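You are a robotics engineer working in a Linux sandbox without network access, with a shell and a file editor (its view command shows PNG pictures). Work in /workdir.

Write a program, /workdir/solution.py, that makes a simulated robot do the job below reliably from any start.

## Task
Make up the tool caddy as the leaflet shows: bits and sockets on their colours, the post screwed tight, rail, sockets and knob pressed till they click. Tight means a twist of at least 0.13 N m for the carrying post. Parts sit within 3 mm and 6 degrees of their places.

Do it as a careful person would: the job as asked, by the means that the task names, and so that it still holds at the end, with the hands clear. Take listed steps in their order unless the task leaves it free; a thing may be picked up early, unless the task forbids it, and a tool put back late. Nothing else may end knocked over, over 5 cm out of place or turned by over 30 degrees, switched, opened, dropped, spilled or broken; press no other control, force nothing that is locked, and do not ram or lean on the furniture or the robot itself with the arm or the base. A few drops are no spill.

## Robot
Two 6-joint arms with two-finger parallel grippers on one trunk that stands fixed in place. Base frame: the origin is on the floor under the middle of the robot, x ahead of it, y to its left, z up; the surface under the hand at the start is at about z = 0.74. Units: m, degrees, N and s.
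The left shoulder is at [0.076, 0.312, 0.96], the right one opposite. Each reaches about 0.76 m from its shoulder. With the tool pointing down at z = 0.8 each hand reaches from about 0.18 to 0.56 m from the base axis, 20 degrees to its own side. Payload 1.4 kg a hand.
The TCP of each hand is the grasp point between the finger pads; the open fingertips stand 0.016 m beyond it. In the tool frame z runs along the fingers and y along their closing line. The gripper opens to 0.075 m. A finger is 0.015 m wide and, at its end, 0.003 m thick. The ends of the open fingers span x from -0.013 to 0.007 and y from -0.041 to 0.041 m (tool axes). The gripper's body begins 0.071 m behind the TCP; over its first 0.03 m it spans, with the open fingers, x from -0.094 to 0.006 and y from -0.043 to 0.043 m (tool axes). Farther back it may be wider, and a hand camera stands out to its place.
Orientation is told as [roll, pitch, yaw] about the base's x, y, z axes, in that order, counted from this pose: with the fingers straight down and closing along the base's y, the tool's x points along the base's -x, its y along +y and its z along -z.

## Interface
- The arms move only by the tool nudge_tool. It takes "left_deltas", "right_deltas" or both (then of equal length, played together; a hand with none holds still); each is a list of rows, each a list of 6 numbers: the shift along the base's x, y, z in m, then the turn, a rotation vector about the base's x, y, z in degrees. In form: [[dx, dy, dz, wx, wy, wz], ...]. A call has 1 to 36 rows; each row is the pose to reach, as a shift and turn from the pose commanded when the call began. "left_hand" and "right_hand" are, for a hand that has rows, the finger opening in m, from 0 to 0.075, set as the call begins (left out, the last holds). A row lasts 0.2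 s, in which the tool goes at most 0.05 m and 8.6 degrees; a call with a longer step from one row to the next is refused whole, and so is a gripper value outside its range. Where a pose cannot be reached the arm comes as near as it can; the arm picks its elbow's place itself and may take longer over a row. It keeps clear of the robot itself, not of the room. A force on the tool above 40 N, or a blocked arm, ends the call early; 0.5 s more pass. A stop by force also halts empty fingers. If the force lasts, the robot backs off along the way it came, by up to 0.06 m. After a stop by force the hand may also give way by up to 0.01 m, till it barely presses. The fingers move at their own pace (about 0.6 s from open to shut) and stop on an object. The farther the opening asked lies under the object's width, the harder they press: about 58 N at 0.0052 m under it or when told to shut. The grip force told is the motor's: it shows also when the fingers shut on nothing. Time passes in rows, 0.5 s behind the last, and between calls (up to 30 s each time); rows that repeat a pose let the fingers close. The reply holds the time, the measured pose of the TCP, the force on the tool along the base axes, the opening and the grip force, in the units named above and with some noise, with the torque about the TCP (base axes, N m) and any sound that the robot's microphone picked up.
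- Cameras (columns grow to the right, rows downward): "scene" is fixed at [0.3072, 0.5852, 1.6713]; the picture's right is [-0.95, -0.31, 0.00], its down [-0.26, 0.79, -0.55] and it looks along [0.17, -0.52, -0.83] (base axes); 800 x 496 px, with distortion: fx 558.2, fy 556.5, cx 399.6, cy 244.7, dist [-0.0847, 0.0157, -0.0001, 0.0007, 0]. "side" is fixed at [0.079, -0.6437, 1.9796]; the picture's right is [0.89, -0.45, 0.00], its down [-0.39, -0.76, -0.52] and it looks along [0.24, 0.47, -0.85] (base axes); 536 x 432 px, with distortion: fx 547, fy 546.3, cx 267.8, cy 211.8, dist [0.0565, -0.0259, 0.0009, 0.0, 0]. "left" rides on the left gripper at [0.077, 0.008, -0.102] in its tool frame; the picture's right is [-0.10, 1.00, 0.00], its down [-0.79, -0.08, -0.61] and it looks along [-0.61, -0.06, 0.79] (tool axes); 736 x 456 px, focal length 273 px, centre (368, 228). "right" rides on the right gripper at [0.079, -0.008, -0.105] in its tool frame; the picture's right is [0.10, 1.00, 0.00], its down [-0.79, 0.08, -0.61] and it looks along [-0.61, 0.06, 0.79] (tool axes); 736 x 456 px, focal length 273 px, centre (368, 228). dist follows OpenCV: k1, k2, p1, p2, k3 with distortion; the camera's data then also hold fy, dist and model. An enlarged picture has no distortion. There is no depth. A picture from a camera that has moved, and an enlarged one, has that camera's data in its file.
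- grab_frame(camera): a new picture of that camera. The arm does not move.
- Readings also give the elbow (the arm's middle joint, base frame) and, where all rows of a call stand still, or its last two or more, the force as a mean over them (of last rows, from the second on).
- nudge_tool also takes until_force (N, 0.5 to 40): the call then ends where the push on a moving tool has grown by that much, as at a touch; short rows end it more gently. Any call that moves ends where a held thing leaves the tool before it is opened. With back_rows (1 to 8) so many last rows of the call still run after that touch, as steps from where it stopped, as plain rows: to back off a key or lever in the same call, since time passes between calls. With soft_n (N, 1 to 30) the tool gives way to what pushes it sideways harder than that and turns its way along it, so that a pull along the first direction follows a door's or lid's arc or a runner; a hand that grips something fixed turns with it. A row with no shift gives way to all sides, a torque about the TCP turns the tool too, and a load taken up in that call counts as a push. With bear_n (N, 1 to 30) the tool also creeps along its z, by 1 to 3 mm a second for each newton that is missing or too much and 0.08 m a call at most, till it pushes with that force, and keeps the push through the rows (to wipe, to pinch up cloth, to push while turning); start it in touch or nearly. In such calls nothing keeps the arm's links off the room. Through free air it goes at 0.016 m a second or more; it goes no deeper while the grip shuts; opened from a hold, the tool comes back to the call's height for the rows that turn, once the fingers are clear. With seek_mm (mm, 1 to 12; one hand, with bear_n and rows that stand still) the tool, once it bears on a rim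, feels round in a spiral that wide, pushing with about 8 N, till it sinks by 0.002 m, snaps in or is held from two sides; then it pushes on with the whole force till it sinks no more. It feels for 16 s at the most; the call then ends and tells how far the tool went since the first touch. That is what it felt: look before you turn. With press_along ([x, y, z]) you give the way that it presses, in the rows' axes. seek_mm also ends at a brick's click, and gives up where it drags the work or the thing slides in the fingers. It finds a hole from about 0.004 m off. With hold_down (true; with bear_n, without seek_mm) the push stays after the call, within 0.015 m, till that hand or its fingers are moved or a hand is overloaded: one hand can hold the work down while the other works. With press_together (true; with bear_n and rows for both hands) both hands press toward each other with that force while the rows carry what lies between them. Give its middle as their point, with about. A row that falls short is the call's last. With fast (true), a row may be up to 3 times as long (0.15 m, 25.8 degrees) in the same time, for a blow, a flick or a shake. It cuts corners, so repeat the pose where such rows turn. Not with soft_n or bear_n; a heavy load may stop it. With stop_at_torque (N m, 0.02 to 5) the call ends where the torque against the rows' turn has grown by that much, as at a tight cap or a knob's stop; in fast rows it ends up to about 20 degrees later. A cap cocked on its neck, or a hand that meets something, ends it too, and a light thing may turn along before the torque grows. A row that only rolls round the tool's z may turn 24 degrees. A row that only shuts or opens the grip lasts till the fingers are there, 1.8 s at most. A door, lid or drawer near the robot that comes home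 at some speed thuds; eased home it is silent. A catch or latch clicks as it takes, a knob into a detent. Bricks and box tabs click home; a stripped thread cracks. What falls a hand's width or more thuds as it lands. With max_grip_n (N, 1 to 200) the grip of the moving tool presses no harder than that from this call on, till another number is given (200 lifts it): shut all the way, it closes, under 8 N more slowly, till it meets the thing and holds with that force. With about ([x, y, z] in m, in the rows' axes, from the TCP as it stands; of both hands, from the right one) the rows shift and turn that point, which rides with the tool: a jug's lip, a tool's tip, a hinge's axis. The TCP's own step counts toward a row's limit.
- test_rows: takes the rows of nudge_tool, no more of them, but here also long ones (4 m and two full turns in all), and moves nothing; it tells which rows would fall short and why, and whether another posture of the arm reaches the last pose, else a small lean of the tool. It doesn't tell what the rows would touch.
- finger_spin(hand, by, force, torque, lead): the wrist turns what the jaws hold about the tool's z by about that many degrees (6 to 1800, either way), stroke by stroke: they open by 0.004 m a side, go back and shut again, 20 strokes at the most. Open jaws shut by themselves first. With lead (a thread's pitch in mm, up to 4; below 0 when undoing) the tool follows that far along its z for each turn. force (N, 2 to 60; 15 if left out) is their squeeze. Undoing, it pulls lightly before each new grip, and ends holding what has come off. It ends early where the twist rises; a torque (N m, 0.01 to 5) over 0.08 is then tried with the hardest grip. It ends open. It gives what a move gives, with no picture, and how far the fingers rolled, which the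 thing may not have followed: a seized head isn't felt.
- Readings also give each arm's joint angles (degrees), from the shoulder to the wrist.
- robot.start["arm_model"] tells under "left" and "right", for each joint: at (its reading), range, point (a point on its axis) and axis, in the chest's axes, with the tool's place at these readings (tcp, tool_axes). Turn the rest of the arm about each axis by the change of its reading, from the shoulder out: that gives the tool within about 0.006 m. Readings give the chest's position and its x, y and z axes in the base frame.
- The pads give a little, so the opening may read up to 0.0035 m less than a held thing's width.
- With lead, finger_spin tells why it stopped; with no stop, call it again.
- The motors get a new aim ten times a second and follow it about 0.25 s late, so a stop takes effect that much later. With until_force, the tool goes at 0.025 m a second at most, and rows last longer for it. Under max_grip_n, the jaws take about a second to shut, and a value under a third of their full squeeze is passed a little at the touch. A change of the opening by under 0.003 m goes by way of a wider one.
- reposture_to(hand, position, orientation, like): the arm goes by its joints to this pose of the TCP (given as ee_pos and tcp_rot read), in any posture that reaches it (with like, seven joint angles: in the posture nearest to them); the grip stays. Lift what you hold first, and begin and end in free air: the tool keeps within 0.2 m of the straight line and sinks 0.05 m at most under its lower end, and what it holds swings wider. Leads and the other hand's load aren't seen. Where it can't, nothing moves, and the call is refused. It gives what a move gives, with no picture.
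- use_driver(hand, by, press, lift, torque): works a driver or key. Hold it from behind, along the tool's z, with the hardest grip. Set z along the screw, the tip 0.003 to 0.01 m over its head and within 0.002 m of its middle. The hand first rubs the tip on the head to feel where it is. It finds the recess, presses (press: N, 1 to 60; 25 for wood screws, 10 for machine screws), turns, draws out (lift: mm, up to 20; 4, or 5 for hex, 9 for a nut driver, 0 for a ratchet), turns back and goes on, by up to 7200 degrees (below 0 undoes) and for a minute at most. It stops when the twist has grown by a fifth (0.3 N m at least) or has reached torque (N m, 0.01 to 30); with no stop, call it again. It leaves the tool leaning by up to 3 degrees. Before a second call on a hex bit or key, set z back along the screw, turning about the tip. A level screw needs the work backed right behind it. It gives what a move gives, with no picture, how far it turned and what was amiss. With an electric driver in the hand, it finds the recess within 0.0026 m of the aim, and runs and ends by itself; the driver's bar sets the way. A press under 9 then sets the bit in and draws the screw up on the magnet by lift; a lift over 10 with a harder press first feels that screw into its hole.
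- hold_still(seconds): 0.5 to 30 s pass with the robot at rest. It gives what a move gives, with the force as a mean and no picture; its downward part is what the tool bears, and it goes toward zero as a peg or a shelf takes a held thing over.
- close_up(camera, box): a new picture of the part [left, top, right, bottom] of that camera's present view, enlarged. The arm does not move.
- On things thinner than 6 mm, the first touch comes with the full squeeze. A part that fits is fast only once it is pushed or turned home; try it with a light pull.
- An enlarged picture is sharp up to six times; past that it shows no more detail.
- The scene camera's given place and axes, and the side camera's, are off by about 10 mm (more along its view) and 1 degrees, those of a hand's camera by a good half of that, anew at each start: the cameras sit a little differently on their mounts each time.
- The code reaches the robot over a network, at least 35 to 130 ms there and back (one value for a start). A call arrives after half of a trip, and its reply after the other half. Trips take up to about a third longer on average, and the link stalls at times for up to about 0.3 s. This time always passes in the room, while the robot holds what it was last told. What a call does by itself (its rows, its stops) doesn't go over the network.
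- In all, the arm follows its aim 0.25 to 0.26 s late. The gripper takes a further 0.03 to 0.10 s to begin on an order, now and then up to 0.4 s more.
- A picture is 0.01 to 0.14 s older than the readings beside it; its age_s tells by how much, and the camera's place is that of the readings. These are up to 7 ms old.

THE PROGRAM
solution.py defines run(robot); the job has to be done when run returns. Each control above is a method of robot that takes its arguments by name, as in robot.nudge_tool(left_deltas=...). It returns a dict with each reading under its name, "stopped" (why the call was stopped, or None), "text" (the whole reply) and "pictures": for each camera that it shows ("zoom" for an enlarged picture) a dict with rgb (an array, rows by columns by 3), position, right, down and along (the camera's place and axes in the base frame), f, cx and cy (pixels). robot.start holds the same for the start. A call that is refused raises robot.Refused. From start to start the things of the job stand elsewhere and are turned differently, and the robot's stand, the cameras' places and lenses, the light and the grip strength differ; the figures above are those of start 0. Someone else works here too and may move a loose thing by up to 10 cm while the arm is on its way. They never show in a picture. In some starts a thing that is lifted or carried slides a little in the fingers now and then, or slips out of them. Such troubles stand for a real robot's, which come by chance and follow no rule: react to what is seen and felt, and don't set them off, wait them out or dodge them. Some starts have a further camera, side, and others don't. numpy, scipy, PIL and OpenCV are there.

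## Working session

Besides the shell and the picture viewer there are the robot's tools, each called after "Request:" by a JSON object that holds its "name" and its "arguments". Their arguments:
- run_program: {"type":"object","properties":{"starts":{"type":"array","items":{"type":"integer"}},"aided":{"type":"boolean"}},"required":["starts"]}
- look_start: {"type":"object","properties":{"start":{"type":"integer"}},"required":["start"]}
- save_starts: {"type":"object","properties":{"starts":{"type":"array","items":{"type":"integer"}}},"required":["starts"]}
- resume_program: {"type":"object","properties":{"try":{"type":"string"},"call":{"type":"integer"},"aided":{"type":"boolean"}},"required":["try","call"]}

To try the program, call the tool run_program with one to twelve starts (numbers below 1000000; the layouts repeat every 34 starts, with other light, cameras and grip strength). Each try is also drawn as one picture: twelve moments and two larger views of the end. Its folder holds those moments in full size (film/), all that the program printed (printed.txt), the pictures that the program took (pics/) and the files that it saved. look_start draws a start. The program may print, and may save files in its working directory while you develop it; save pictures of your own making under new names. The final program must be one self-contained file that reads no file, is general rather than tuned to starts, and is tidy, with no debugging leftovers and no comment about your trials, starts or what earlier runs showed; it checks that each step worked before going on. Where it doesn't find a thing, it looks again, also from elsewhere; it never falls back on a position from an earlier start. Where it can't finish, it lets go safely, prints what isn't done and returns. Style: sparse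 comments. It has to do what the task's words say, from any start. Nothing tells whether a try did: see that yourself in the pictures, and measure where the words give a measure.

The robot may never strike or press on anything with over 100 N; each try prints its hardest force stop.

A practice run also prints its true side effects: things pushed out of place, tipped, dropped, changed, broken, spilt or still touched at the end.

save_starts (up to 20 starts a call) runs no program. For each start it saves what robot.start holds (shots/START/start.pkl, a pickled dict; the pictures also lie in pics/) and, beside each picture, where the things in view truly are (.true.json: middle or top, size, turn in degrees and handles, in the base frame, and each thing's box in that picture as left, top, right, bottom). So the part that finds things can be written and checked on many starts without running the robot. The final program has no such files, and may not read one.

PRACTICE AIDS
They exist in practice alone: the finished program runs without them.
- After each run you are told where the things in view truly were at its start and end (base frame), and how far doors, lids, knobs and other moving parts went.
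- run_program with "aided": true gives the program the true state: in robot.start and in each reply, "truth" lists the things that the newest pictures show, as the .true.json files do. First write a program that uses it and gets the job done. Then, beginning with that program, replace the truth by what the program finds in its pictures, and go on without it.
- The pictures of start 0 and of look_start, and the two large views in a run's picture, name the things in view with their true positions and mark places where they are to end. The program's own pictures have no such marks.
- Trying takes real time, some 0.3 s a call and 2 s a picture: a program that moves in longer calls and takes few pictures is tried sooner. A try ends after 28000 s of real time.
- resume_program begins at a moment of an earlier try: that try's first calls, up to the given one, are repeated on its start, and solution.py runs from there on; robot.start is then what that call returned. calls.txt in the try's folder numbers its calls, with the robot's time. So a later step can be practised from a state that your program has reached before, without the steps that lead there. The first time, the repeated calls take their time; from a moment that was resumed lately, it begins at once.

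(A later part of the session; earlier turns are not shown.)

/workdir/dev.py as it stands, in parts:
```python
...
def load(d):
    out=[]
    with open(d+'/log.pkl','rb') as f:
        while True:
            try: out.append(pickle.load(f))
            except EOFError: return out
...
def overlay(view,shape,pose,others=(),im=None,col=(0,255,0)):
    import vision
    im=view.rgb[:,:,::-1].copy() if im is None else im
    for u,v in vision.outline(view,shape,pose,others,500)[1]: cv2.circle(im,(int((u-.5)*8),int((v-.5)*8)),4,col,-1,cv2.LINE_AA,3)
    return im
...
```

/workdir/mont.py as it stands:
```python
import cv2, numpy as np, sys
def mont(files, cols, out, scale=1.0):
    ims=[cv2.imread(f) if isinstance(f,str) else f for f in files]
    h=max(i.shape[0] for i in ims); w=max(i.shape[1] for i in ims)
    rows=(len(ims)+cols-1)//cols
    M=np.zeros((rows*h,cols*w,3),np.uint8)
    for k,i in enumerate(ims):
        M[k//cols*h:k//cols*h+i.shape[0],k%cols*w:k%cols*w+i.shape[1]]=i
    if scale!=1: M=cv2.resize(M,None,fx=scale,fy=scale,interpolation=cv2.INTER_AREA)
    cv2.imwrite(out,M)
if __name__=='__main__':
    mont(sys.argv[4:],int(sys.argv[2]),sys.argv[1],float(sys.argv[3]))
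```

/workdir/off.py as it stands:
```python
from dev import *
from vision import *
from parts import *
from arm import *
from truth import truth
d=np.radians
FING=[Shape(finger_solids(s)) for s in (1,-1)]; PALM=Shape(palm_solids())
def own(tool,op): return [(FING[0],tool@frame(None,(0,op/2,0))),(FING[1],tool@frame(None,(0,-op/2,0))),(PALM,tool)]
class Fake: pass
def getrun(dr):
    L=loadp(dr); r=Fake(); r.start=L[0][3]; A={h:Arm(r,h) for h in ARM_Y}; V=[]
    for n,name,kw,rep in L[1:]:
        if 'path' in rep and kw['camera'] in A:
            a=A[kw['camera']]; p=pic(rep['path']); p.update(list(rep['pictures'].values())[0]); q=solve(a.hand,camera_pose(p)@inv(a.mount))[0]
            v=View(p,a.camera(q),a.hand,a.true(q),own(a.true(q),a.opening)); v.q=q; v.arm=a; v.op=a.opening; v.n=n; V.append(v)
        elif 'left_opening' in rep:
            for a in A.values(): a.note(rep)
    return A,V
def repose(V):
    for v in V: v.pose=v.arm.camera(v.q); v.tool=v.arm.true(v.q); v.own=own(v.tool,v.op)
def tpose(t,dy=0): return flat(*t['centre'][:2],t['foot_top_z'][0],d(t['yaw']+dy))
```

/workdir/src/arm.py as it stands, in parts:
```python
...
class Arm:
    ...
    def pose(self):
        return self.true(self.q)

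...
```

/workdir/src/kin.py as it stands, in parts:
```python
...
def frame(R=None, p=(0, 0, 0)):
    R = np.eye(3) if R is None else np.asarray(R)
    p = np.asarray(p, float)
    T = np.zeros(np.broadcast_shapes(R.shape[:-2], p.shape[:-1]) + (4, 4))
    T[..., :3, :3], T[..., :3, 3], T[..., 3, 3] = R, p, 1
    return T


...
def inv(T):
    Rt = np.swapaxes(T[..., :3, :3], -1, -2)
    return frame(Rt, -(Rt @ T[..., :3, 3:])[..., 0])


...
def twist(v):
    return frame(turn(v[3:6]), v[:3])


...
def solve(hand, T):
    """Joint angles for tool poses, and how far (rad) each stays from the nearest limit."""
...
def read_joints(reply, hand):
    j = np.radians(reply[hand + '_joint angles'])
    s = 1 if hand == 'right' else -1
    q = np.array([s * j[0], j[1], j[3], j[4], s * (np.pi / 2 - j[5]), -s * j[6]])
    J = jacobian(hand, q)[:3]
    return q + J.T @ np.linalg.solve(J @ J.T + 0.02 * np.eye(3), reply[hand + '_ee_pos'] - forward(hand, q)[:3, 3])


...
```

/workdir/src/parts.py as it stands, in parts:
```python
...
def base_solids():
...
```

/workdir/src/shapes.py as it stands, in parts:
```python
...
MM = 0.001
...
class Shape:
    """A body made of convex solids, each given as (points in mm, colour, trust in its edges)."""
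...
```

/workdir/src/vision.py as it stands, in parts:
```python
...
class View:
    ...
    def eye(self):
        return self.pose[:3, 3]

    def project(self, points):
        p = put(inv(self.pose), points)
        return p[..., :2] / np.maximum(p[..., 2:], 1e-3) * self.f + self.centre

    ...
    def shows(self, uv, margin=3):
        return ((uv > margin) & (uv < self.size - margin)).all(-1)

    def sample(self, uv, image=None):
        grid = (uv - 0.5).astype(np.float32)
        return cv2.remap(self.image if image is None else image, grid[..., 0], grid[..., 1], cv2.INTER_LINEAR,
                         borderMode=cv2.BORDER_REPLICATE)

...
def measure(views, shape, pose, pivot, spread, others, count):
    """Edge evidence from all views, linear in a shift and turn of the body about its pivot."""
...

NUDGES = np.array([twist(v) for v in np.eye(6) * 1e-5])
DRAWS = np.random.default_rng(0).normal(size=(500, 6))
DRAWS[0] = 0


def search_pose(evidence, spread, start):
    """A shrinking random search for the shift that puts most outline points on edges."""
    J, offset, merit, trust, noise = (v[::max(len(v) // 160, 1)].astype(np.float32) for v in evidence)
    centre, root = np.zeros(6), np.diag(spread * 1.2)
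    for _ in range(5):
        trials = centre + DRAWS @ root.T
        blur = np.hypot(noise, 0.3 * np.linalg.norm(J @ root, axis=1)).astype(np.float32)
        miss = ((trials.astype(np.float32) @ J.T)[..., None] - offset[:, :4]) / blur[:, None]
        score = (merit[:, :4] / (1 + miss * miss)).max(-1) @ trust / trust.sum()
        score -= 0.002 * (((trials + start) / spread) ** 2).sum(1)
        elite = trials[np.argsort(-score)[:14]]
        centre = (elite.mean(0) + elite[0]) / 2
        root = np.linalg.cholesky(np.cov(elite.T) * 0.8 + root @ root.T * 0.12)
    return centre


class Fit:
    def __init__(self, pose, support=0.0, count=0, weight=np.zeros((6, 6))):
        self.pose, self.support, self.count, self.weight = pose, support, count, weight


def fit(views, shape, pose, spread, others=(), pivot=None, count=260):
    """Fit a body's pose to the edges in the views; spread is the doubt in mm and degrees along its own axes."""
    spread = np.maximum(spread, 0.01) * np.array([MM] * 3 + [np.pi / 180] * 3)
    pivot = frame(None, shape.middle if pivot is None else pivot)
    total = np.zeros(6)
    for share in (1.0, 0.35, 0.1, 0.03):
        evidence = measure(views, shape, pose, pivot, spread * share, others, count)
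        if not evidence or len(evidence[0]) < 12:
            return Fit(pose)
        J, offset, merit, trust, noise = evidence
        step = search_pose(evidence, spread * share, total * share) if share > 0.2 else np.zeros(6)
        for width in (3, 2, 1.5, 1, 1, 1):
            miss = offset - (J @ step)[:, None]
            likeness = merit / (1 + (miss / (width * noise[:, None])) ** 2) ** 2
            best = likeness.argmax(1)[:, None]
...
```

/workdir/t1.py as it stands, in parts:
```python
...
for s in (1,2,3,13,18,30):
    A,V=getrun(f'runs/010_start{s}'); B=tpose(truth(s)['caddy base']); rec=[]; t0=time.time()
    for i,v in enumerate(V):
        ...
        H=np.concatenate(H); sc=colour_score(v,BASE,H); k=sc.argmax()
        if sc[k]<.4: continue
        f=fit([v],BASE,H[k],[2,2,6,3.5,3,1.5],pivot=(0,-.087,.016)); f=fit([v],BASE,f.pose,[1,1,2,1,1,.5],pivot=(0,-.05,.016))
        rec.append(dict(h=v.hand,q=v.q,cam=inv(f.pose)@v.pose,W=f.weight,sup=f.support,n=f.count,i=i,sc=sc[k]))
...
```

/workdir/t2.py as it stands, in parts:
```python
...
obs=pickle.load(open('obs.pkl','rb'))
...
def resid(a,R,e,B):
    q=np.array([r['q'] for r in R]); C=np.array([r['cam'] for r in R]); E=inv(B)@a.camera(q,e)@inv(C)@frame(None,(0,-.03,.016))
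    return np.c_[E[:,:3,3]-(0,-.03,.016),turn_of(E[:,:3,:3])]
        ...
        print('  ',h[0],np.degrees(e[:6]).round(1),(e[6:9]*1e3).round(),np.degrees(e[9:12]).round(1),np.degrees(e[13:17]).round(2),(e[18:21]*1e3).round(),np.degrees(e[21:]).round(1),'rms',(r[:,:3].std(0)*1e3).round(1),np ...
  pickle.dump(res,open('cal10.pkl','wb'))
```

```bash
cd /workdir && cat > t3.py <<'EOF'
from t2 import *
res=pickle.load(open('cal10.pkl','rb')); BASE=Shape(base_solids()); ims=[]
for s in (18,3):
    A,V=getrun(f'runs/010_start{s}'); rec=obs[s][0]; E,B=res[s]
    for r in rec:
        x=resid(A[r['h']],[r],E[r['h']],B)[0]; print(s,r['i'],'%.2f'%r['sup'],(x[:3]*1e3).round(1),np.degrees(x[3:]).round(2))
        if len(ims)<6 and abs(x[3])>d(.6):
            v=V[r['i']]; ims.append(overlay(v,BASE,v.pose@inv(r['cam']))); cv2.putText(ims[-1],str((s,r['i'])),(5,20),0,.7,(255,255,255))
cv2.imwrite('v/a.png',np.vstack([np.hstack(ims[i:i+2]) for i in (0,2,4)]))
EOF
OMP_NUM_THREADS=1 python3 t3.py | sed 's/  */ /g'
```

```text
18 2 0.68 [ 0.6 -2.8 2.5] [-1.28 0.93 1.35]
18 3 0.61 [ 0.8 -0.4 3.5] [-0.33 0.08 0.25]
18 4 0.69 [-0.1 -0.4 -0.2] [ 0.18 -0.08 -0.01]
18 6 0.95 [ 1.3 0.3 -3.8] [ 0.12 -0.01 -0.33]
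18 7 0.92 [ 0.1 0.1 -2. ] [ 0.22 -0.23 -0.05]
18 8 0.70 [-2.6 1.5 0.3] [-1.21 -0.55 -0.3 ]
18 9 0.73 [-0.9 -4.2 6.5] [-1.1 0.45 0.9 ]
18 10 0.74 [-0.8 -0.2 0.4] [-0.74 0.9 0.34]
18 11 0.88 [-0.2 0.9 -1.4] [ 0.73 -0.06 -0.22]
18 12 0.84 [ 0.2 7. -0.4] [ 0.78 -0.06 -0.33]
18 14 0.87 [-0.9 0.5 -0.8] [0.82 0.04 0.34]
18 15 0.75 [-0. -0.9 0.9] [-0.4 -0.36 -0.17]
18 16 0.82 [-0.1 0.5 -0. ] [-0.11 -0. -0.14]
18 17 0.80 [-0.7 -0.9 -0.5] [-0.16 -0.1 0.14]
18 19 0.89 [-0. -0.5 -0.3] [0.2 0.15 0.08]
18 20 0.92 [ 0.5 0.1 -0.2] [0.14 0.14 0.02]
18 21 0.89 [0.9 0.1 0.2] [ 0.01 0.04 -0.01]
18 22 0.93 [-1.4 -0.1 -0.2] [ 0.41 -0.1 0.08]
18 23 0.89 [1.2 0.4 0.4] [-0.05 -0.07 -0.12]
18 24 0.90 [0.1 0. 0.2] [-0.1 0.02 -0.01]
18 25 0.90 [0.2 0.2 0.3] [-0.09 0.02 -0.04]
3 1 0.78 [-2.4 1.1 -3.5] [ 0.63 -0.02 0.03]
3 2 0.82 [-1.1 0.1 -2.9] [0.12 0.24 0.03]
3 3 0.90 [-0.1 -1. -0. ] [-0.07 -0.04 0.07]
3 4 0.85 [ 0.1 -0.4 -0.2] [-0.09 0.05 -0.11]
3 6 0.92 [-0.5 0.1 0.2] [ 0.05 -0.03 -0.22]
3 7 0.92 [ 1.9 1.4 -0.3] [ 0.08 -0.05 -0.27]
3 8 0.95 [ 0.2 -2. 0.1] [-0.05 -0.25 0.03]
3 9 0.75 [ 5.7 -1.1 3.4] [-1.27 0.33 0.14]
3 10 0.96 [-0.4 -0.6 -0.3] [-0.06 -0.01 0.07]
3 11 0.96 [0. 1.6 0.5] [-0.11 0.1 -0.14]
3 12 0.87 [0.5 3.5 6.1] [ 1.66 -0.33 0.72]
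3 14 0.68 [2.9 2.4 0.3] [ 0.46 -0.45 0.32]
3 15 0.75 [-0.6 -0.2 -3.1] [-0.8 0.49 -0.36]
3 16 0.87 [-0.6 0.8 -0.7] [-0.32 0.19 -0.26]
3 17 0.77 [-0.2 -0.4 -0.2] [-0.1 -0.08 0.2 ]
3 19 0.86 [0.5 0.4 1. ] [-0.11 -0.3 -0.38]
3 20 0.91 [-0.2 -0.5 -1.2] [-0.04 0. -0.13]
3 21 0.89 [-0.5 -0.1 0.7] [ 0.97 0.05 -0.1 ]
3 22 0.92 [ 0.4 -0.7 0.1] [ 0.32 -0.05 0.05]
3 23 0.87 [0.3 2.9 3.7] [ 0.84 -0.28 0.58]
3 24 0.93 [ 0.1 -2.2 -0.1] [-0.26 0.18 0.21]
```

View /workdir/v/a.png

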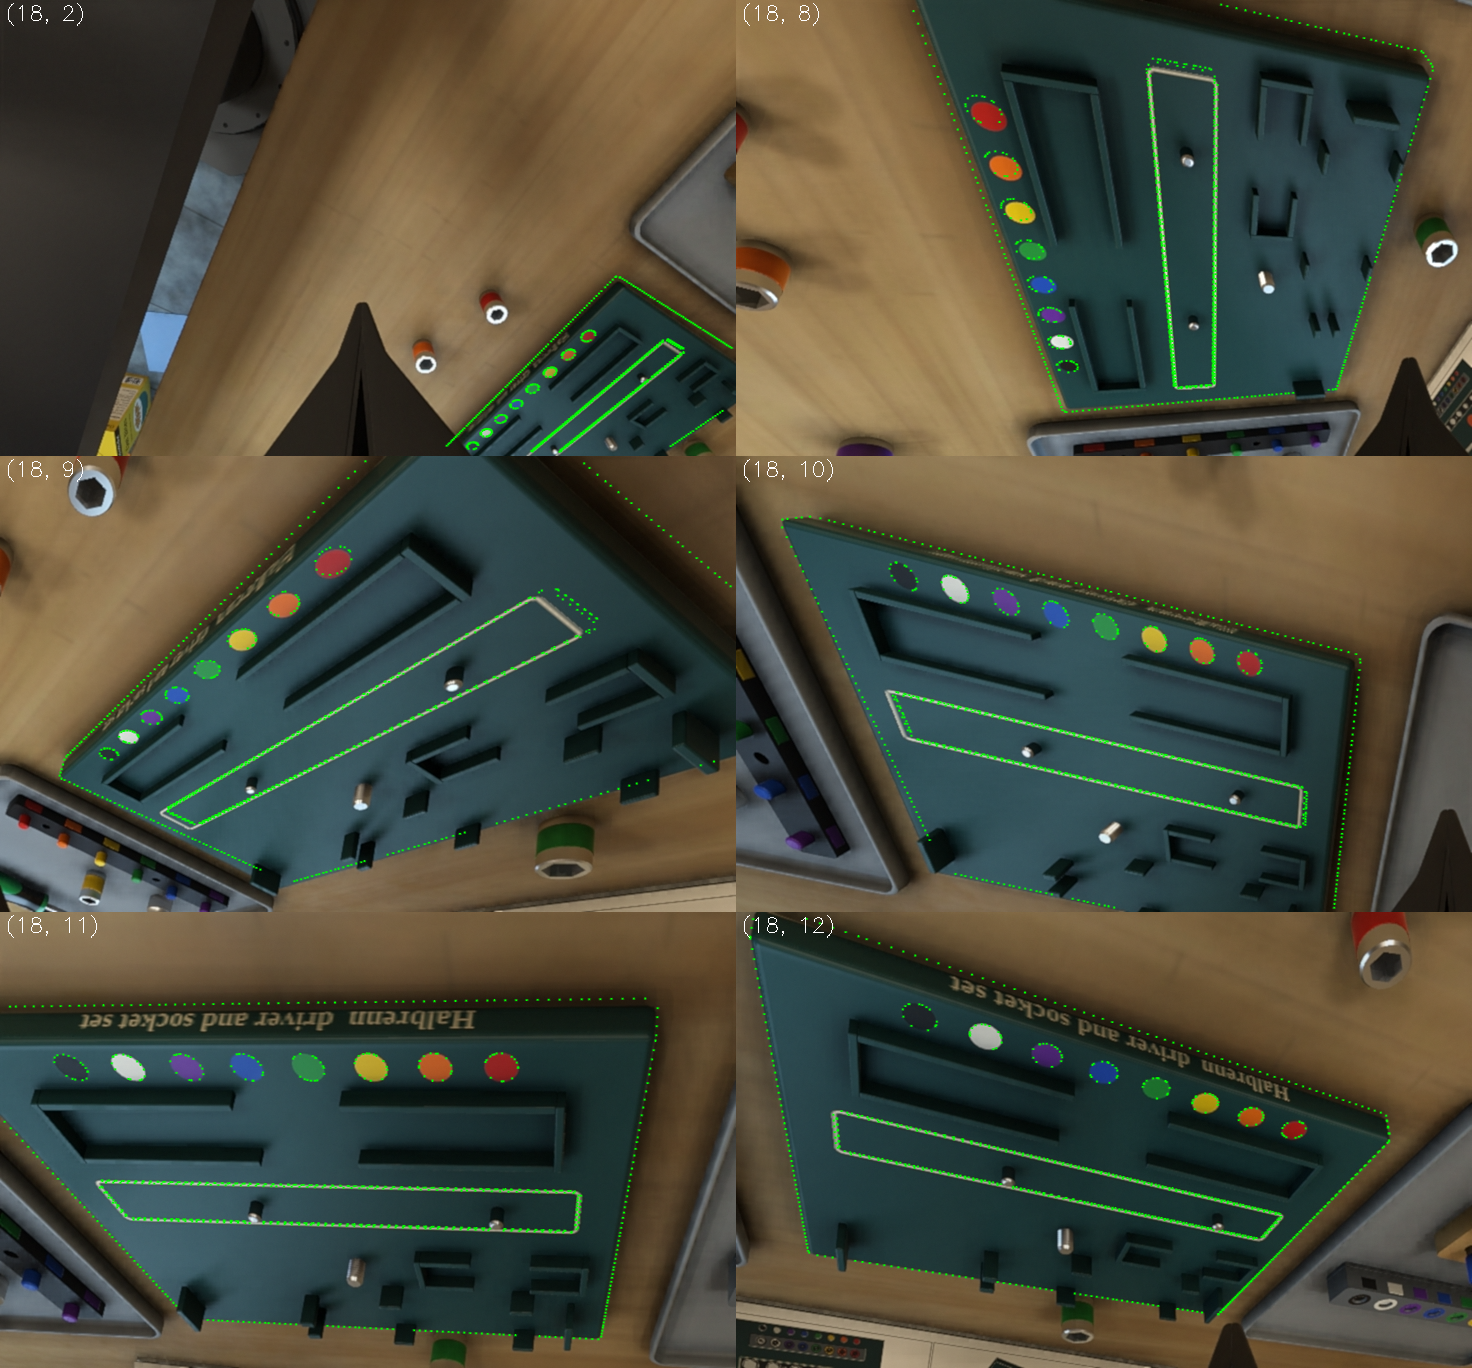

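```bash
cd /workdir && python3 - <<'EOF'
s=open('/workdir/src/vision.py').read()
a=s.index('NUDGES = '); 
s=s[:a]+'''NUDGES = np.array([twist(v) for v in np.eye(6) * 1e-5])
DRAWS = np.random.default_rng(0).normal(size=(24, 6))
DRAWS[0] = 0


def settle_pose(evidence, spread, drift, starts, doubt, share):
    """From several starts, the shift that puts most outline points on edges; also its weight and support."""
    J, offset, merit, trust, noise = evidence
    steps, swing = DRAWS[:starts] * doubt, np.linalg.norm(J * doubt, axis=1)
    products = (J[:, :, None] * J[:, None]).reshape(len(J), 36)
    for heat in (0.7, 0.5, 0.35, 0.25, 0.16, 0.1, 0.05, 0, 0):
        width = np.hypot(noise, heat * swing)
        miss = offset.T[:, None] - steps @ J.T
        likeness = merit.T[:, None] / (1 + (miss / width) ** 2) ** 2
        total = likeness.sum(0)
        w = total / (total + 0.3) * trust / width ** 2 * share
        weight = (w @ products).reshape(-1, 6, 6)
        pull = (w * (likeness * miss).sum(0) / (total + 1e-9)) @ J - (drift + steps) / spread ** 2
        steps = steps + np.linalg.solve(weight + np.diag(spread ** -2.0), pull[..., None])[..., 0]
    near = np.minimum(merit.T[:, None] / 0.4, 1) / (1 + ((offset.T[:, None] - steps @ J.T) / (1.8 * noise)) ** 4)
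    support = near.max(0) @ trust / trust.sum()
    best = (support - 0.004 * (((drift + steps) / spread) ** 2).sum(1)).argmax()
    return steps[best], weight[best], support[best]


class Fit:
    def __init__(self, pose, support=0.0, count=0, weight=np.zeros((6, 6))):
        self.pose, self.support, self.count, self.weight = pose, support, count, weight


def fit(views, shape, pose, spread, others=(), pivot=None, count=140):
    """Fit a body's pose to the edges in the views; spread is the doubt in mm and degrees along its own axes."""
    spread = np.maximum(spread, 0.01) * np.array([MM] * 3 + [np.pi / 180] * 3)
    pivot = frame(None, shape.middle if pivot is None else pivot)
    drift = np.zeros(6)
    for part, starts, points in ((1.0, 24, count * 2 // 3), (0.4, 12, count * 2 // 3), (0.08, 1, count)):
        evidence = measure(views, shape, pose, pivot, spread * part, others, points)
        if not evidence or len(evidence[0]) < 12:
            return Fit(pose)
        share = min(1.0, 80 * len(views) / len(evidence[0]))
        step, weight, support = settle_pose(evidence, spread, drift, starts, spread * part, share)
        drift += step
        pose = pose @ pivot @ twist(step) @ inv(pivot)
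    return Fit(pose, support, len(evidence[0]), weight)
'''
open('/workdir/src/vision.py','w').write(s)
EOF
sed -i 's/if sc\[k\]<.4: continue/if sc[k]<.25: continue/; s/\[2,2,6,3.5,3,1.5\]/[3,3,8,3.5,3.5,1.5]/' t1.py; OMP_NUM_THREADS=1 python3 t1.py;  OMP_NUM_THREADS=1 python3 t2.py | sed 's/  */ /g'
```

```text
1 6.4s 2:0.44/0.69/161 3:0.36/0.84/203 4:0.37/0.89/225 6:0.52/0.94/213 7:0.59/0.92/213 8:0.47/0.94/238 9:0.63/0.93/221 10:0.45/0.92/250 11:0.36/0.75/241 12:0.35/0.93/248 15:0.60/0.73/199 16:0.65/0.88/226 17:0.66/0.85/247 19:0.26/0.75/234 20:0.41/0.95/247 21:0.49/0.93/235 22:0.75/0.95/233 23:0.69/0.89/228 24:0.67/0.93/213 25:0.73/0.91/223
2 5.8s 1:0.35/0.78/203 3:0.54/0.84/202 6:0.73/0.98/228 7:0.49/0.95/218 8:0.77/0.96/217 9:0.51/0.91/218 10:0.65/0.95/200 11:0.62/0.92/204 12:0.68/0.91/222 14:0.71/0.78/160 15:0.74/0.89/202 16:0.48/0.63/225 17:0.71/0.97/246 19:0.54/0.93/210 20:0.68/0.95/216 21:0.74/0.96/233 22:0.79/0.96/241 23:0.76/0.96/236 24:0.74/0.98/241 25:0.73/0.96/221
3 5.7s 1:0.52/0.80/192 2:0.62/0.84/177 3:0.57/0.93/225 4:0.59/0.86/219 6:0.59/0.92/236 7:0.55/0.94/221 8:0.65/0.94/224 9:0.62/0.97/225 10:0.68/0.97/249 11:0.64/0.97/230 12:0.55/0.91/231 14:0.56/0.68/158 15:0.70/0.76/213 16:0.73/0.90/231 17:0.59/0.77/226 19:0.69/0.89/204 20:0.77/0.92/212 21:0.76/0.91/223 22:0.69/0.91/231 23:0.63/0.90/223 24:0.61/0.94/240 25:0.40/0.93/251
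13 5.3s 4:0.25/0.70/203 6:0.49/0.96/215 7:0.49/0.96/216 8:0.37/0.95/211 9:0.38/0.86/224 10:0.32/0.92/216 11:0.31/0.81/214 12:0.40/0.84/201 17:0.57/0.89/203 19:0.38/0.88/224 20:0.43/0.95/242 21:0.61/0.94/225 22:0.70/0.94/234 23:0.70/0.94/240 24:0.71/0.94/240 25:0.72/0.97/228
18 6.0s 1:0.28/0.87/145 2:0.43/0.73/199 3:0.56/0.78/221 4:0.42/0.75/212 6:0.73/0.95/239 7:0.59/0.92/217 8:0.76/0.89/212 9:0.49/0.87/213 10:0.56/0.88/208 11:0.54/0.90/218 12:0.71/0.85/221 14:0.70/0.86/134 15:0.72/0.76/215 16:0.73/0.83/217 17:0.70/0.82/209 19:0.65/0.89/216 20:0.70/0.93/221 21:0.72/0.91/208 22:0.75/0.93/222 23:0.67/0.90/209 24:0.65/0.93/219 25:0.64/0.93/219
30 5.1s 1:0.35/0.79/171 3:0.52/0.74/189 6:0.76/0.96/244 7:0.76/0.96/244 8:0.71/0.91/205 9:0.48/0.87/202 10:0.63/0.74/199 11:0.67/0.67/221 12:0.72/0.85/226 14:0.75/0.77/161 15:0.73/0.82/203 16:0.55/0.87/215 17:0.72/0.93/231 19:0.54/0.91/206 20:0.68/0.88/218 21:0.72/0.93/222 22:0.78/0.97/227 23:0.74/0.96/222 24:0.77/0.97/241 25:0.76/0.95/214
1 -0.0054 0.0022 0.0000 | 0.0 0.0 -0.1
 l [-0.1 1. 0.6 -1.1 0.7 1.5] [-1. -3. 10.] [-1. -0. -0.1] [ 0. 0.01 0.6 -0.43] [ 1. 4. 12.] [ 0.4 -0.2 -0.1] rms [1.2 5. 4.5] [1.13 0.25 0.23] 10
 r [ 0.7 -0.6 0.5 -0. -1.4 2.7] [ 4. -1. -6.] [-0.3 0.4 0.1] [0.03 0.01 0.34 0.88] [-1. -4. 1.] [0.1 0.2 0.1] rms [2.6 2.9 4. ] [1.45 0.85 0.79] 10
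2 0.0071 -0.0028 0.0000 | 0.0 0.0 -0.8
 l [-0.2 1. -0.4 -2.7 -0.2 0.4] [-2. 3. -3.] [-0.1 0.2 0.2] [-0.01 -0.01 0.16 1.79] [-2. 4. 2.] [ 0.4 -0.7 0.1] rms [2.7 1.7 2.3] [0.38 0.39 0.31] 9
 r [-0.5 -0.3 0.1 -2. 0.8 3.6] [ 2. 0. 17.] [-0.1 -0.1 -0.3] [0.07 0. 0.76 1. ] [ 2. -4. -2.] [-0.1 -0.8 -0.1] rms [3.1 6. 8.6] [1.49 3.34 2.29] 11
3 0.0200 0.0004 0.0000 | 0.0 0.0 -0.2
 l [-0.2 1.3 -0.4 0.2 0.1 4.7] [ 1. -2. 2.] [0.2 0.3 0.1] [-0. 0. 0.38 1.59] [-2. 4. 1.] [-0.1 -1.1 0.1] rms [1.2 0.9 1.3] [0.22 0.17 0.17] 11
 r [-0.6 -0.9 1. -0.1 2.2 0.9] [-5. -4. -2.] [0.4 0.1 0.1] [ 0.08 0.01 -0.03 0.36] [ 2. -4. -10.] [-0.4 -1.2 -0.1] rms [0.8 1.1 1. ] [0.26 0.2 0.19] 11
13 -0.0092 0.0081 0.0000 | 0.0 0.0 -0.9
 l [ 0.5 0.5 0. 0. -4.1 -1.8] [-6. -5. -4.] [-0.3 0.4 0.8] [0.14 0.01 0.19 0.92] [-0. 4. 20.] [ 0.5 -0.1 0.3] rms [6.2 8.1 5.8] [1.4 1. 1.07] 8
 r [-0.7 -0.7 1.3 -0.5 0.8 1.8] [-3. 1. 7.] [-0.6 -0.5 -0.3] [0.05 0.01 0.68 0.18] [ 0. -4. -0.] [-0.1 -0.5 -0.3] rms [0.5 0.7 1. ] [0.22 0.35 0.45] 8
18 -0.0001 -0.0215 0.0000 | 0.0 0.0 0.1
 l [ 0.3 0.1 0.4 1.7 0.2 -2.1] [0. 6. 2.] [-0. 0.2 0.3] [0.02 0.01 0.46 0.85] [ 2. 0. -8.] [ 0.2 -1. -0. ] rms [2.9 1.9 2.2] [0.75 0.54 0.51] 11
 r [ 0.6 0.6 0.5 0.3 -0.9 -0.9] [ 1. -2. 11.] [-0.5 0.2 0.2] [-0.01 0.01 0.64 1.54] [-2. -0. -3.] [ 0.1 -1. 0. ] rms [0.8 0.5 0.4] [0.39 0.19 0.2 ] 11
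30 -0.0045 -0.0194 0.0000 | 0.0 0.0 1.1
 l [ 0.7 -0.5 -0.1 3.3 -0.7 0.8] [-2. -4. -3.] [-0.7 -0.2 -0.2] [0.06 0. 0.14 4.91] [ 4. 7. -7.] [ 0.5 -1. 0. ] rms [0.8 2.4 3.3] [0.38 0.48 0.93] 9
 r [ 1.1 0.3 -0.5 -1.7 1.3 3.5] [ 2. -6. -0.] [-0.6 -0. -0.1] [ 0.06 -0.01 0.68 0.89] [-4. -7. -4.] [-0.2 -1.2 -0. ] rms [0.7 1.5 1.9] [0.85 0.21 0.16] 11
```

```bash
cd /workdir && cat > t3.py <<'EOF'
from t2 import *
res=pickle.load(open('cal10.pkl','rb')); BASE=Shape(base_solids()); ims=[]
for s in (1,13,30):
    A,V=getrun(f'runs/010_start{s}'); rec=obs[s][0]; E,B=res[s]; L=load(f'runs/010_start{s}')
    for r in rec:
        if r['h']=='right' and s!=1: continue
        v=V[r['i']]; dq=np.degrees(v.q-read_joints(L[v.n-1][3],v.hand))
        x=resid(A[r['h']],[r],E[r['h']],B)[0]; print(s,r['i'],'%.2f'%r['sup'],(x[:3]*1e3).round(1),np.degrees(x[3:]).round(2),'dq',dq.round(1),L[v.n][3]['pictures']['zoom']['age_s'])
        if len(ims)<6 and abs(x[:3]).max()>.004:
            ims.append(overlay(v,BASE,v.pose@inv(r['cam']))); cv2.putText(ims[-1],str((s,r['i'])),(5,20),0,.7,(255,255,255))
cv2.imwrite('v/a.png',np.vstack([np.hstack(ims[i:i+2]) for i in (0,2,4)]))
EOF
OMP_NUM_THREADS=1 python3 t3.py | sed 's/  */ /g'
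```

```text
1 2 0.69 [ -3.4 -6.6 -10.9] [-2.36 0.12 -0.33] dq [ 0.1 -0. 0. 0. -0. 0. ] 0.019
1 3 0.84 [ 0.8 -0.7 -1.8] [-0.05 0.37 -0.11] dq [ 0. -0.1 0.1 0. -0. -0. ] 0.031
1 4 0.89 [ 0.4 -1. -1.5] [-0.02 0.03 -0.01] dq [-0. -0. 0.1 -0. 0.1 0.1] 0.044
1 6 0.94 [-0.2 0.3 1. ] [-0.04 -0.05 -0.05] dq [0. 0.1 0. 0. 0.1 0.1] 0.016
1 7 0.92 [ 0.6 -0.2 1. ] [0.04 0.03 0.32] dq [ 0. -0.1 0.2 -0. 0.2 -0. ] 0.04
1 8 0.94 [0.4 0.8 2.6] [ 0.07 -0.19 0.11] dq [-0.2 -0.1 0.2 0. 0.2 0.1] 0.041
1 9 0.93 [-0.1 0.9 0.4] [0.05 0.01 0.26] dq [ 0. -0.2 0.3 -0.1 0.1 -0. ] 0.043
1 10 0.92 [-1.5 3. 1.1] [ 0.67 -0.38 0.06] dq [ 0. -0.1 0.2 -0.2 -0. -0. ] 0.025
1 11 0.75 [ -0.2 -14.8 -10.3] [-2.97 0.53 -0.47] dq [-0.1 -0.2 0.5 -0.2 -0. 0. ] 0.037
1 12 0.93 [ 0. 1.3 -0.2] [ 0.14 -0.1 0.05] dq [-0. -0.2 0.3 -0.2 -0.1 0.1] 0.017
1 15 0.73 [ 0.7 0.2 -1.2] [-0.37 0.11 -0.33] dq [ 0. 0. 0.1 -0.2 -0.1 -0. ] 0.042
1 16 0.88 [-0.2 0. -0.8] [-0.11 0.05 -0.35] dq [ 0. 0. 0. -0.1 -0.1 0. ] 0.021
1 17 0.85 [-2.5 3.1 7.4] [ 2.32 0.99 -0.44] dq [ 0. 0.1 0. -0.1 -0. 0. ] 0.024
1 19 0.75 [ -8. -8.3 -10.1] [-3.95 2.25 -2.46] dq [ 0. 0.1 -0.1 0. 0.1 0. ] 0.025
1 20 0.95 [ 1. -0.4 0.3] [ 0.01 -0.6 0.21] dq [-0.1 0. 0.1 -0. -0. 0. ] 0.023
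1 21 0.93 [ 0.1 -0.5 0.1] [ 0.04 -0.34 -0.06] dq [ 0. 0.1 -0.1 -0.1 -0.1 -0.1] 0.013
1 22 0.95 [0.5 0.1 0.9] [0.24 0.13 0.14] dq [ 0. 0.1 -0.1 -0. -0.1 0.1] 0.026
1 23 0.89 [-0.1 2.1 -0.2] [ 0.26 -0. 0.29] dq [ 0.1 -0.1 0.2 -0.1 -0.1 -0.2] 0.03
1 24 0.93 [1.7 0.2 0.1] [-0.01 -0.91 0.43] dq [-0. -0.1 0.2 -0.3 -0. 0.1] 0.02
1 25 0.91 [-1. -0.4 0.2] [-0.14 -0.23 0.11] dq [-0. -0. 0.2 -0.3 -0. -0.1] 0.033
13 4 0.70 [-18.1 -23.6 -16.4] [-3.86 2.25 -2.41] dq [ 0.2 -0.2 0.2 0. -0. 0. ] 0.097
13 6 0.96 [ 0.7 -1.1 2.8] [ 0.41 -0.04 0.47] dq [ 0. 0.3 -0.6 0.4 0.1 -0. ] 0.102
13 7 0.96 [-0.8 0.4 2.7] [ 0.49 -0.01 0.35] dq [-0. 0. -0.1 0.1 0.1 0.1] 0.103
13 8 0.95 [0.3 0.7 0.3] [-0.03 -0.61 1.1 ] dq [ 0. -0.1 0.2 -0.1 -0.1 -0. ] 0.101
13 9 0.86 [-0.1 0.5 -3.3] [-0.74 0.03 -0.18] dq [ 0.1 -0.4 0.9 -0.4 -0.2 -0.1] 0.114
13 10 0.92 [-0.8 4.1 0.7] [-0.05 -1.56 0.89] dq [-0. -0.4 0.8 -0.4 -0. 0. ] 0.104
13 11 0.81 [ 2.8 -1. -0.2] [-0.2 0.14 -0.61] dq [-0. -0.2 0.5 -0.3 -0. 0.1] 0.114
13 12 0.84 [ 0.4 -0.1 -3.5] [ 0.95 0.32 -0.92] dq [ 0. -0.2 0.4 -0.3 -0. 0. ] 0.114
30 1 0.79 [-0.2 0.2 -0.4] [-0.47 0.06 -0.21] dq [ 0. -0. 0. 0. 0. -0.1] 0.037
30 3 0.74 [-0.4 -0.3 1.5] [-0.35 -0.4 0.01] dq [-0. -0.1 0.3 -0.2 0. -0. ] 0.019
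30 6 0.96 [-0.4 -0.1 0.1] [-0.02 0.01 -0.01] dq [-0. -0.3 0.5 -0.4 0. -0. ] 0.049
30 7 0.96 [-0.3 -0.1 0.2] [ 0.02 -0.02 -0. ] dq [ 0. -0.3 0.5 -0.4 0. -0.1] 0.046
30 8 0.91 [1.8 1.8 0. ] [-0.01 -0.11 -0.08] dq [ 0. -0.4 0.9 -0.5 0.1 -0.1] 0.045
30 9 0.87 [ 1. 0.3 -0.5] [ 0.31 -0.02 0.03] dq [ 0.1 -0.2 0.4 -0.2 -0. -0.1] 0.019
30 10 0.74 [-0.1 -5.6 6.8] [-0.54 0.39 1.51] dq [-0.1 -0.1 0.3 -0.2 0.1 -0. ] 0.037
30 11 0.67 [-0.4 3.8 -7. ] [0.74 1.07 2.65] dq [ 0. -0.3 0.7 -0.4 0. -0.1] 0.035
30 12 0.85 [ 0.9 -1.8 -0.2] [ 0.06 -0.76 -0.16] dq [-0.1 0.1 0. 0. 0. 0.1] 0.02
```

View /workdir/v/a.png

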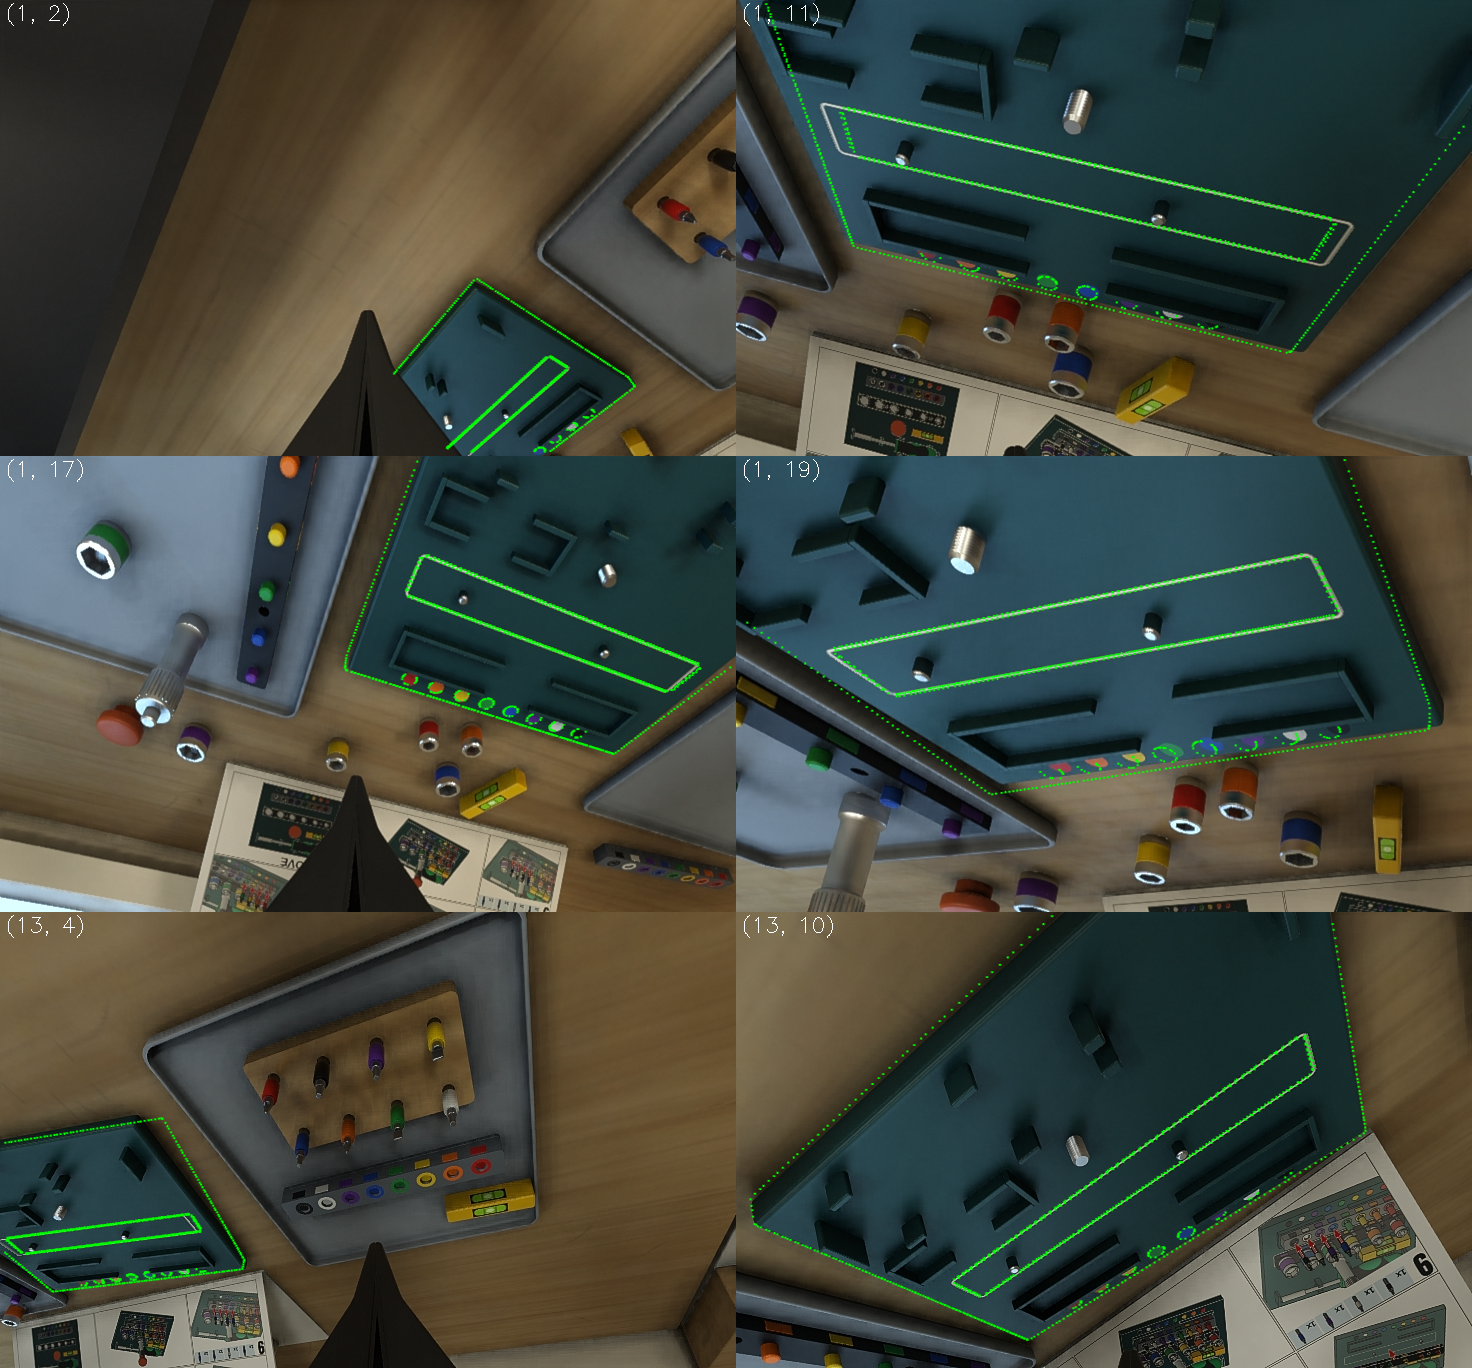

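```bash
cd /workdir && cat > t3.py <<'EOF'
from t2 import *
res=pickle.load(open('cal10.pkl','rb')); BASE=Shape(base_solids())
D={}
for s in obs:
    A,V=getrun(f'runs/010_start{s}'); rec=obs[s][0]; E,B=res[s]
    for r in rec:
        v=V[r['i']]
        if r['sup']<.88: continue
        T=v.pose@inv(r['cam'])
        pts={c:[x*MM,-.087,.016] for c,x in BIT_X.items()}; pts['teal']=[.06,.02,.016]; pts['wood']=[0,-.125 if r['cam'][1,3]<0 else .125,0]
        for c,p in pts.items():
            uv=v.project(put(T,[p]))
            if v.shows(uv)[0] and (c in('teal','wood') or r['cam'][1,3]<.03): D.setdefault(c,[]).append([s,r['h']=='left',*v.sample(uv[None])[0,0]])
for c,x in D.items():
    x=np.array(x); hsv=cv2.cvtColor(x[None,:,2:].astype(np.float32),cv2.COLOR_RGB2HSV)[0]; hsv[:,0]=(hsv[:,0]+30)%360-30
    print(c,len(x),'rgb',np.median(x[:,2:],0).round(),'H',np.percentile(hsv[:,0],[2,15,50,85,98]).round(),'S',np.percentile(hsv[:,1],[2,15,50,85,98]).round(2),'V',np.percentile(hsv[:,2],[2,50,98]).round())
EOF
OMP_NUM_THREADS=1 python3 t3.py | sed 's/  */ /g'; f=($(ls runs/010_start30/pics/*zoom.png)); g=($(ls runs/010_start2/pics/*zoom.png));  h=($(ls runs/010_start3/pics/*zoom.png)); python3 mont.py v/a.png 2 1 ${f[4]} ${f[18]} ${g[4]} ${g[17]} ${h[4]} ${h[18]}
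```

```text
red 56 rgb [146. 31. 26.] H [-4. -1. 2. 3. 3.] S [0.64 0.71 0.83 0.87 0.9 ] V [103. 146. 174.]
orange 56 rgb [183. 87. 23.] H [20. 21. 24. 25. 25.] S [0.68 0.77 0.88 0.91 0.94] V [126. 183. 211.]
yellow 56 rgb [185. 159. 21.] H [48. 48. 50. 51. 52.] S [0.69 0.75 0.88 0.94 0.96] V [129. 185. 215.]
green 56 rgb [ 34. 124. 55.] H [128. 131. 133. 139. 142.] S [0.63 0.65 0.72 0.75 0.76] V [ 83. 124. 149.]
blue 55 rgb [ 33. 68. 158.] H [221. 222. 223. 223. 224.] S [0.71 0.74 0.79 0.82 0.83] V [105. 158. 190.]
purple 54 rgb [ 82. 43. 127.] H [260. 262. 267. 272. 273.] S [0.55 0.59 0.66 0.69 0.72] V [ 79. 127. 159.]
white 54 rgb [190. 189. 186.] H [ 13. 39. 132. 175. 196.] S [0. 0.02 0.03 0.08 0.1 ] V [131. 191. 222.]
black 53 rgb [30. 31. 34.] H [-16. 33. 211. 221. 311.] S [0.03 0.06 0.13 0.29 0.32] V [16. 34. 70.]
teal 77 rgb [32. 59. 60.] H [176. 181. 185. 194. 196.] S [0.39 0.41 0.46 0.52 0.54] V [43. 60. 99.]
wood 50 rgb [123. 102. 72.] H [ 21. 32. 35. 46. 203.] S [0.02 0.17 0.42 0.52 0.89] V [ 43. 123. 159.]
```

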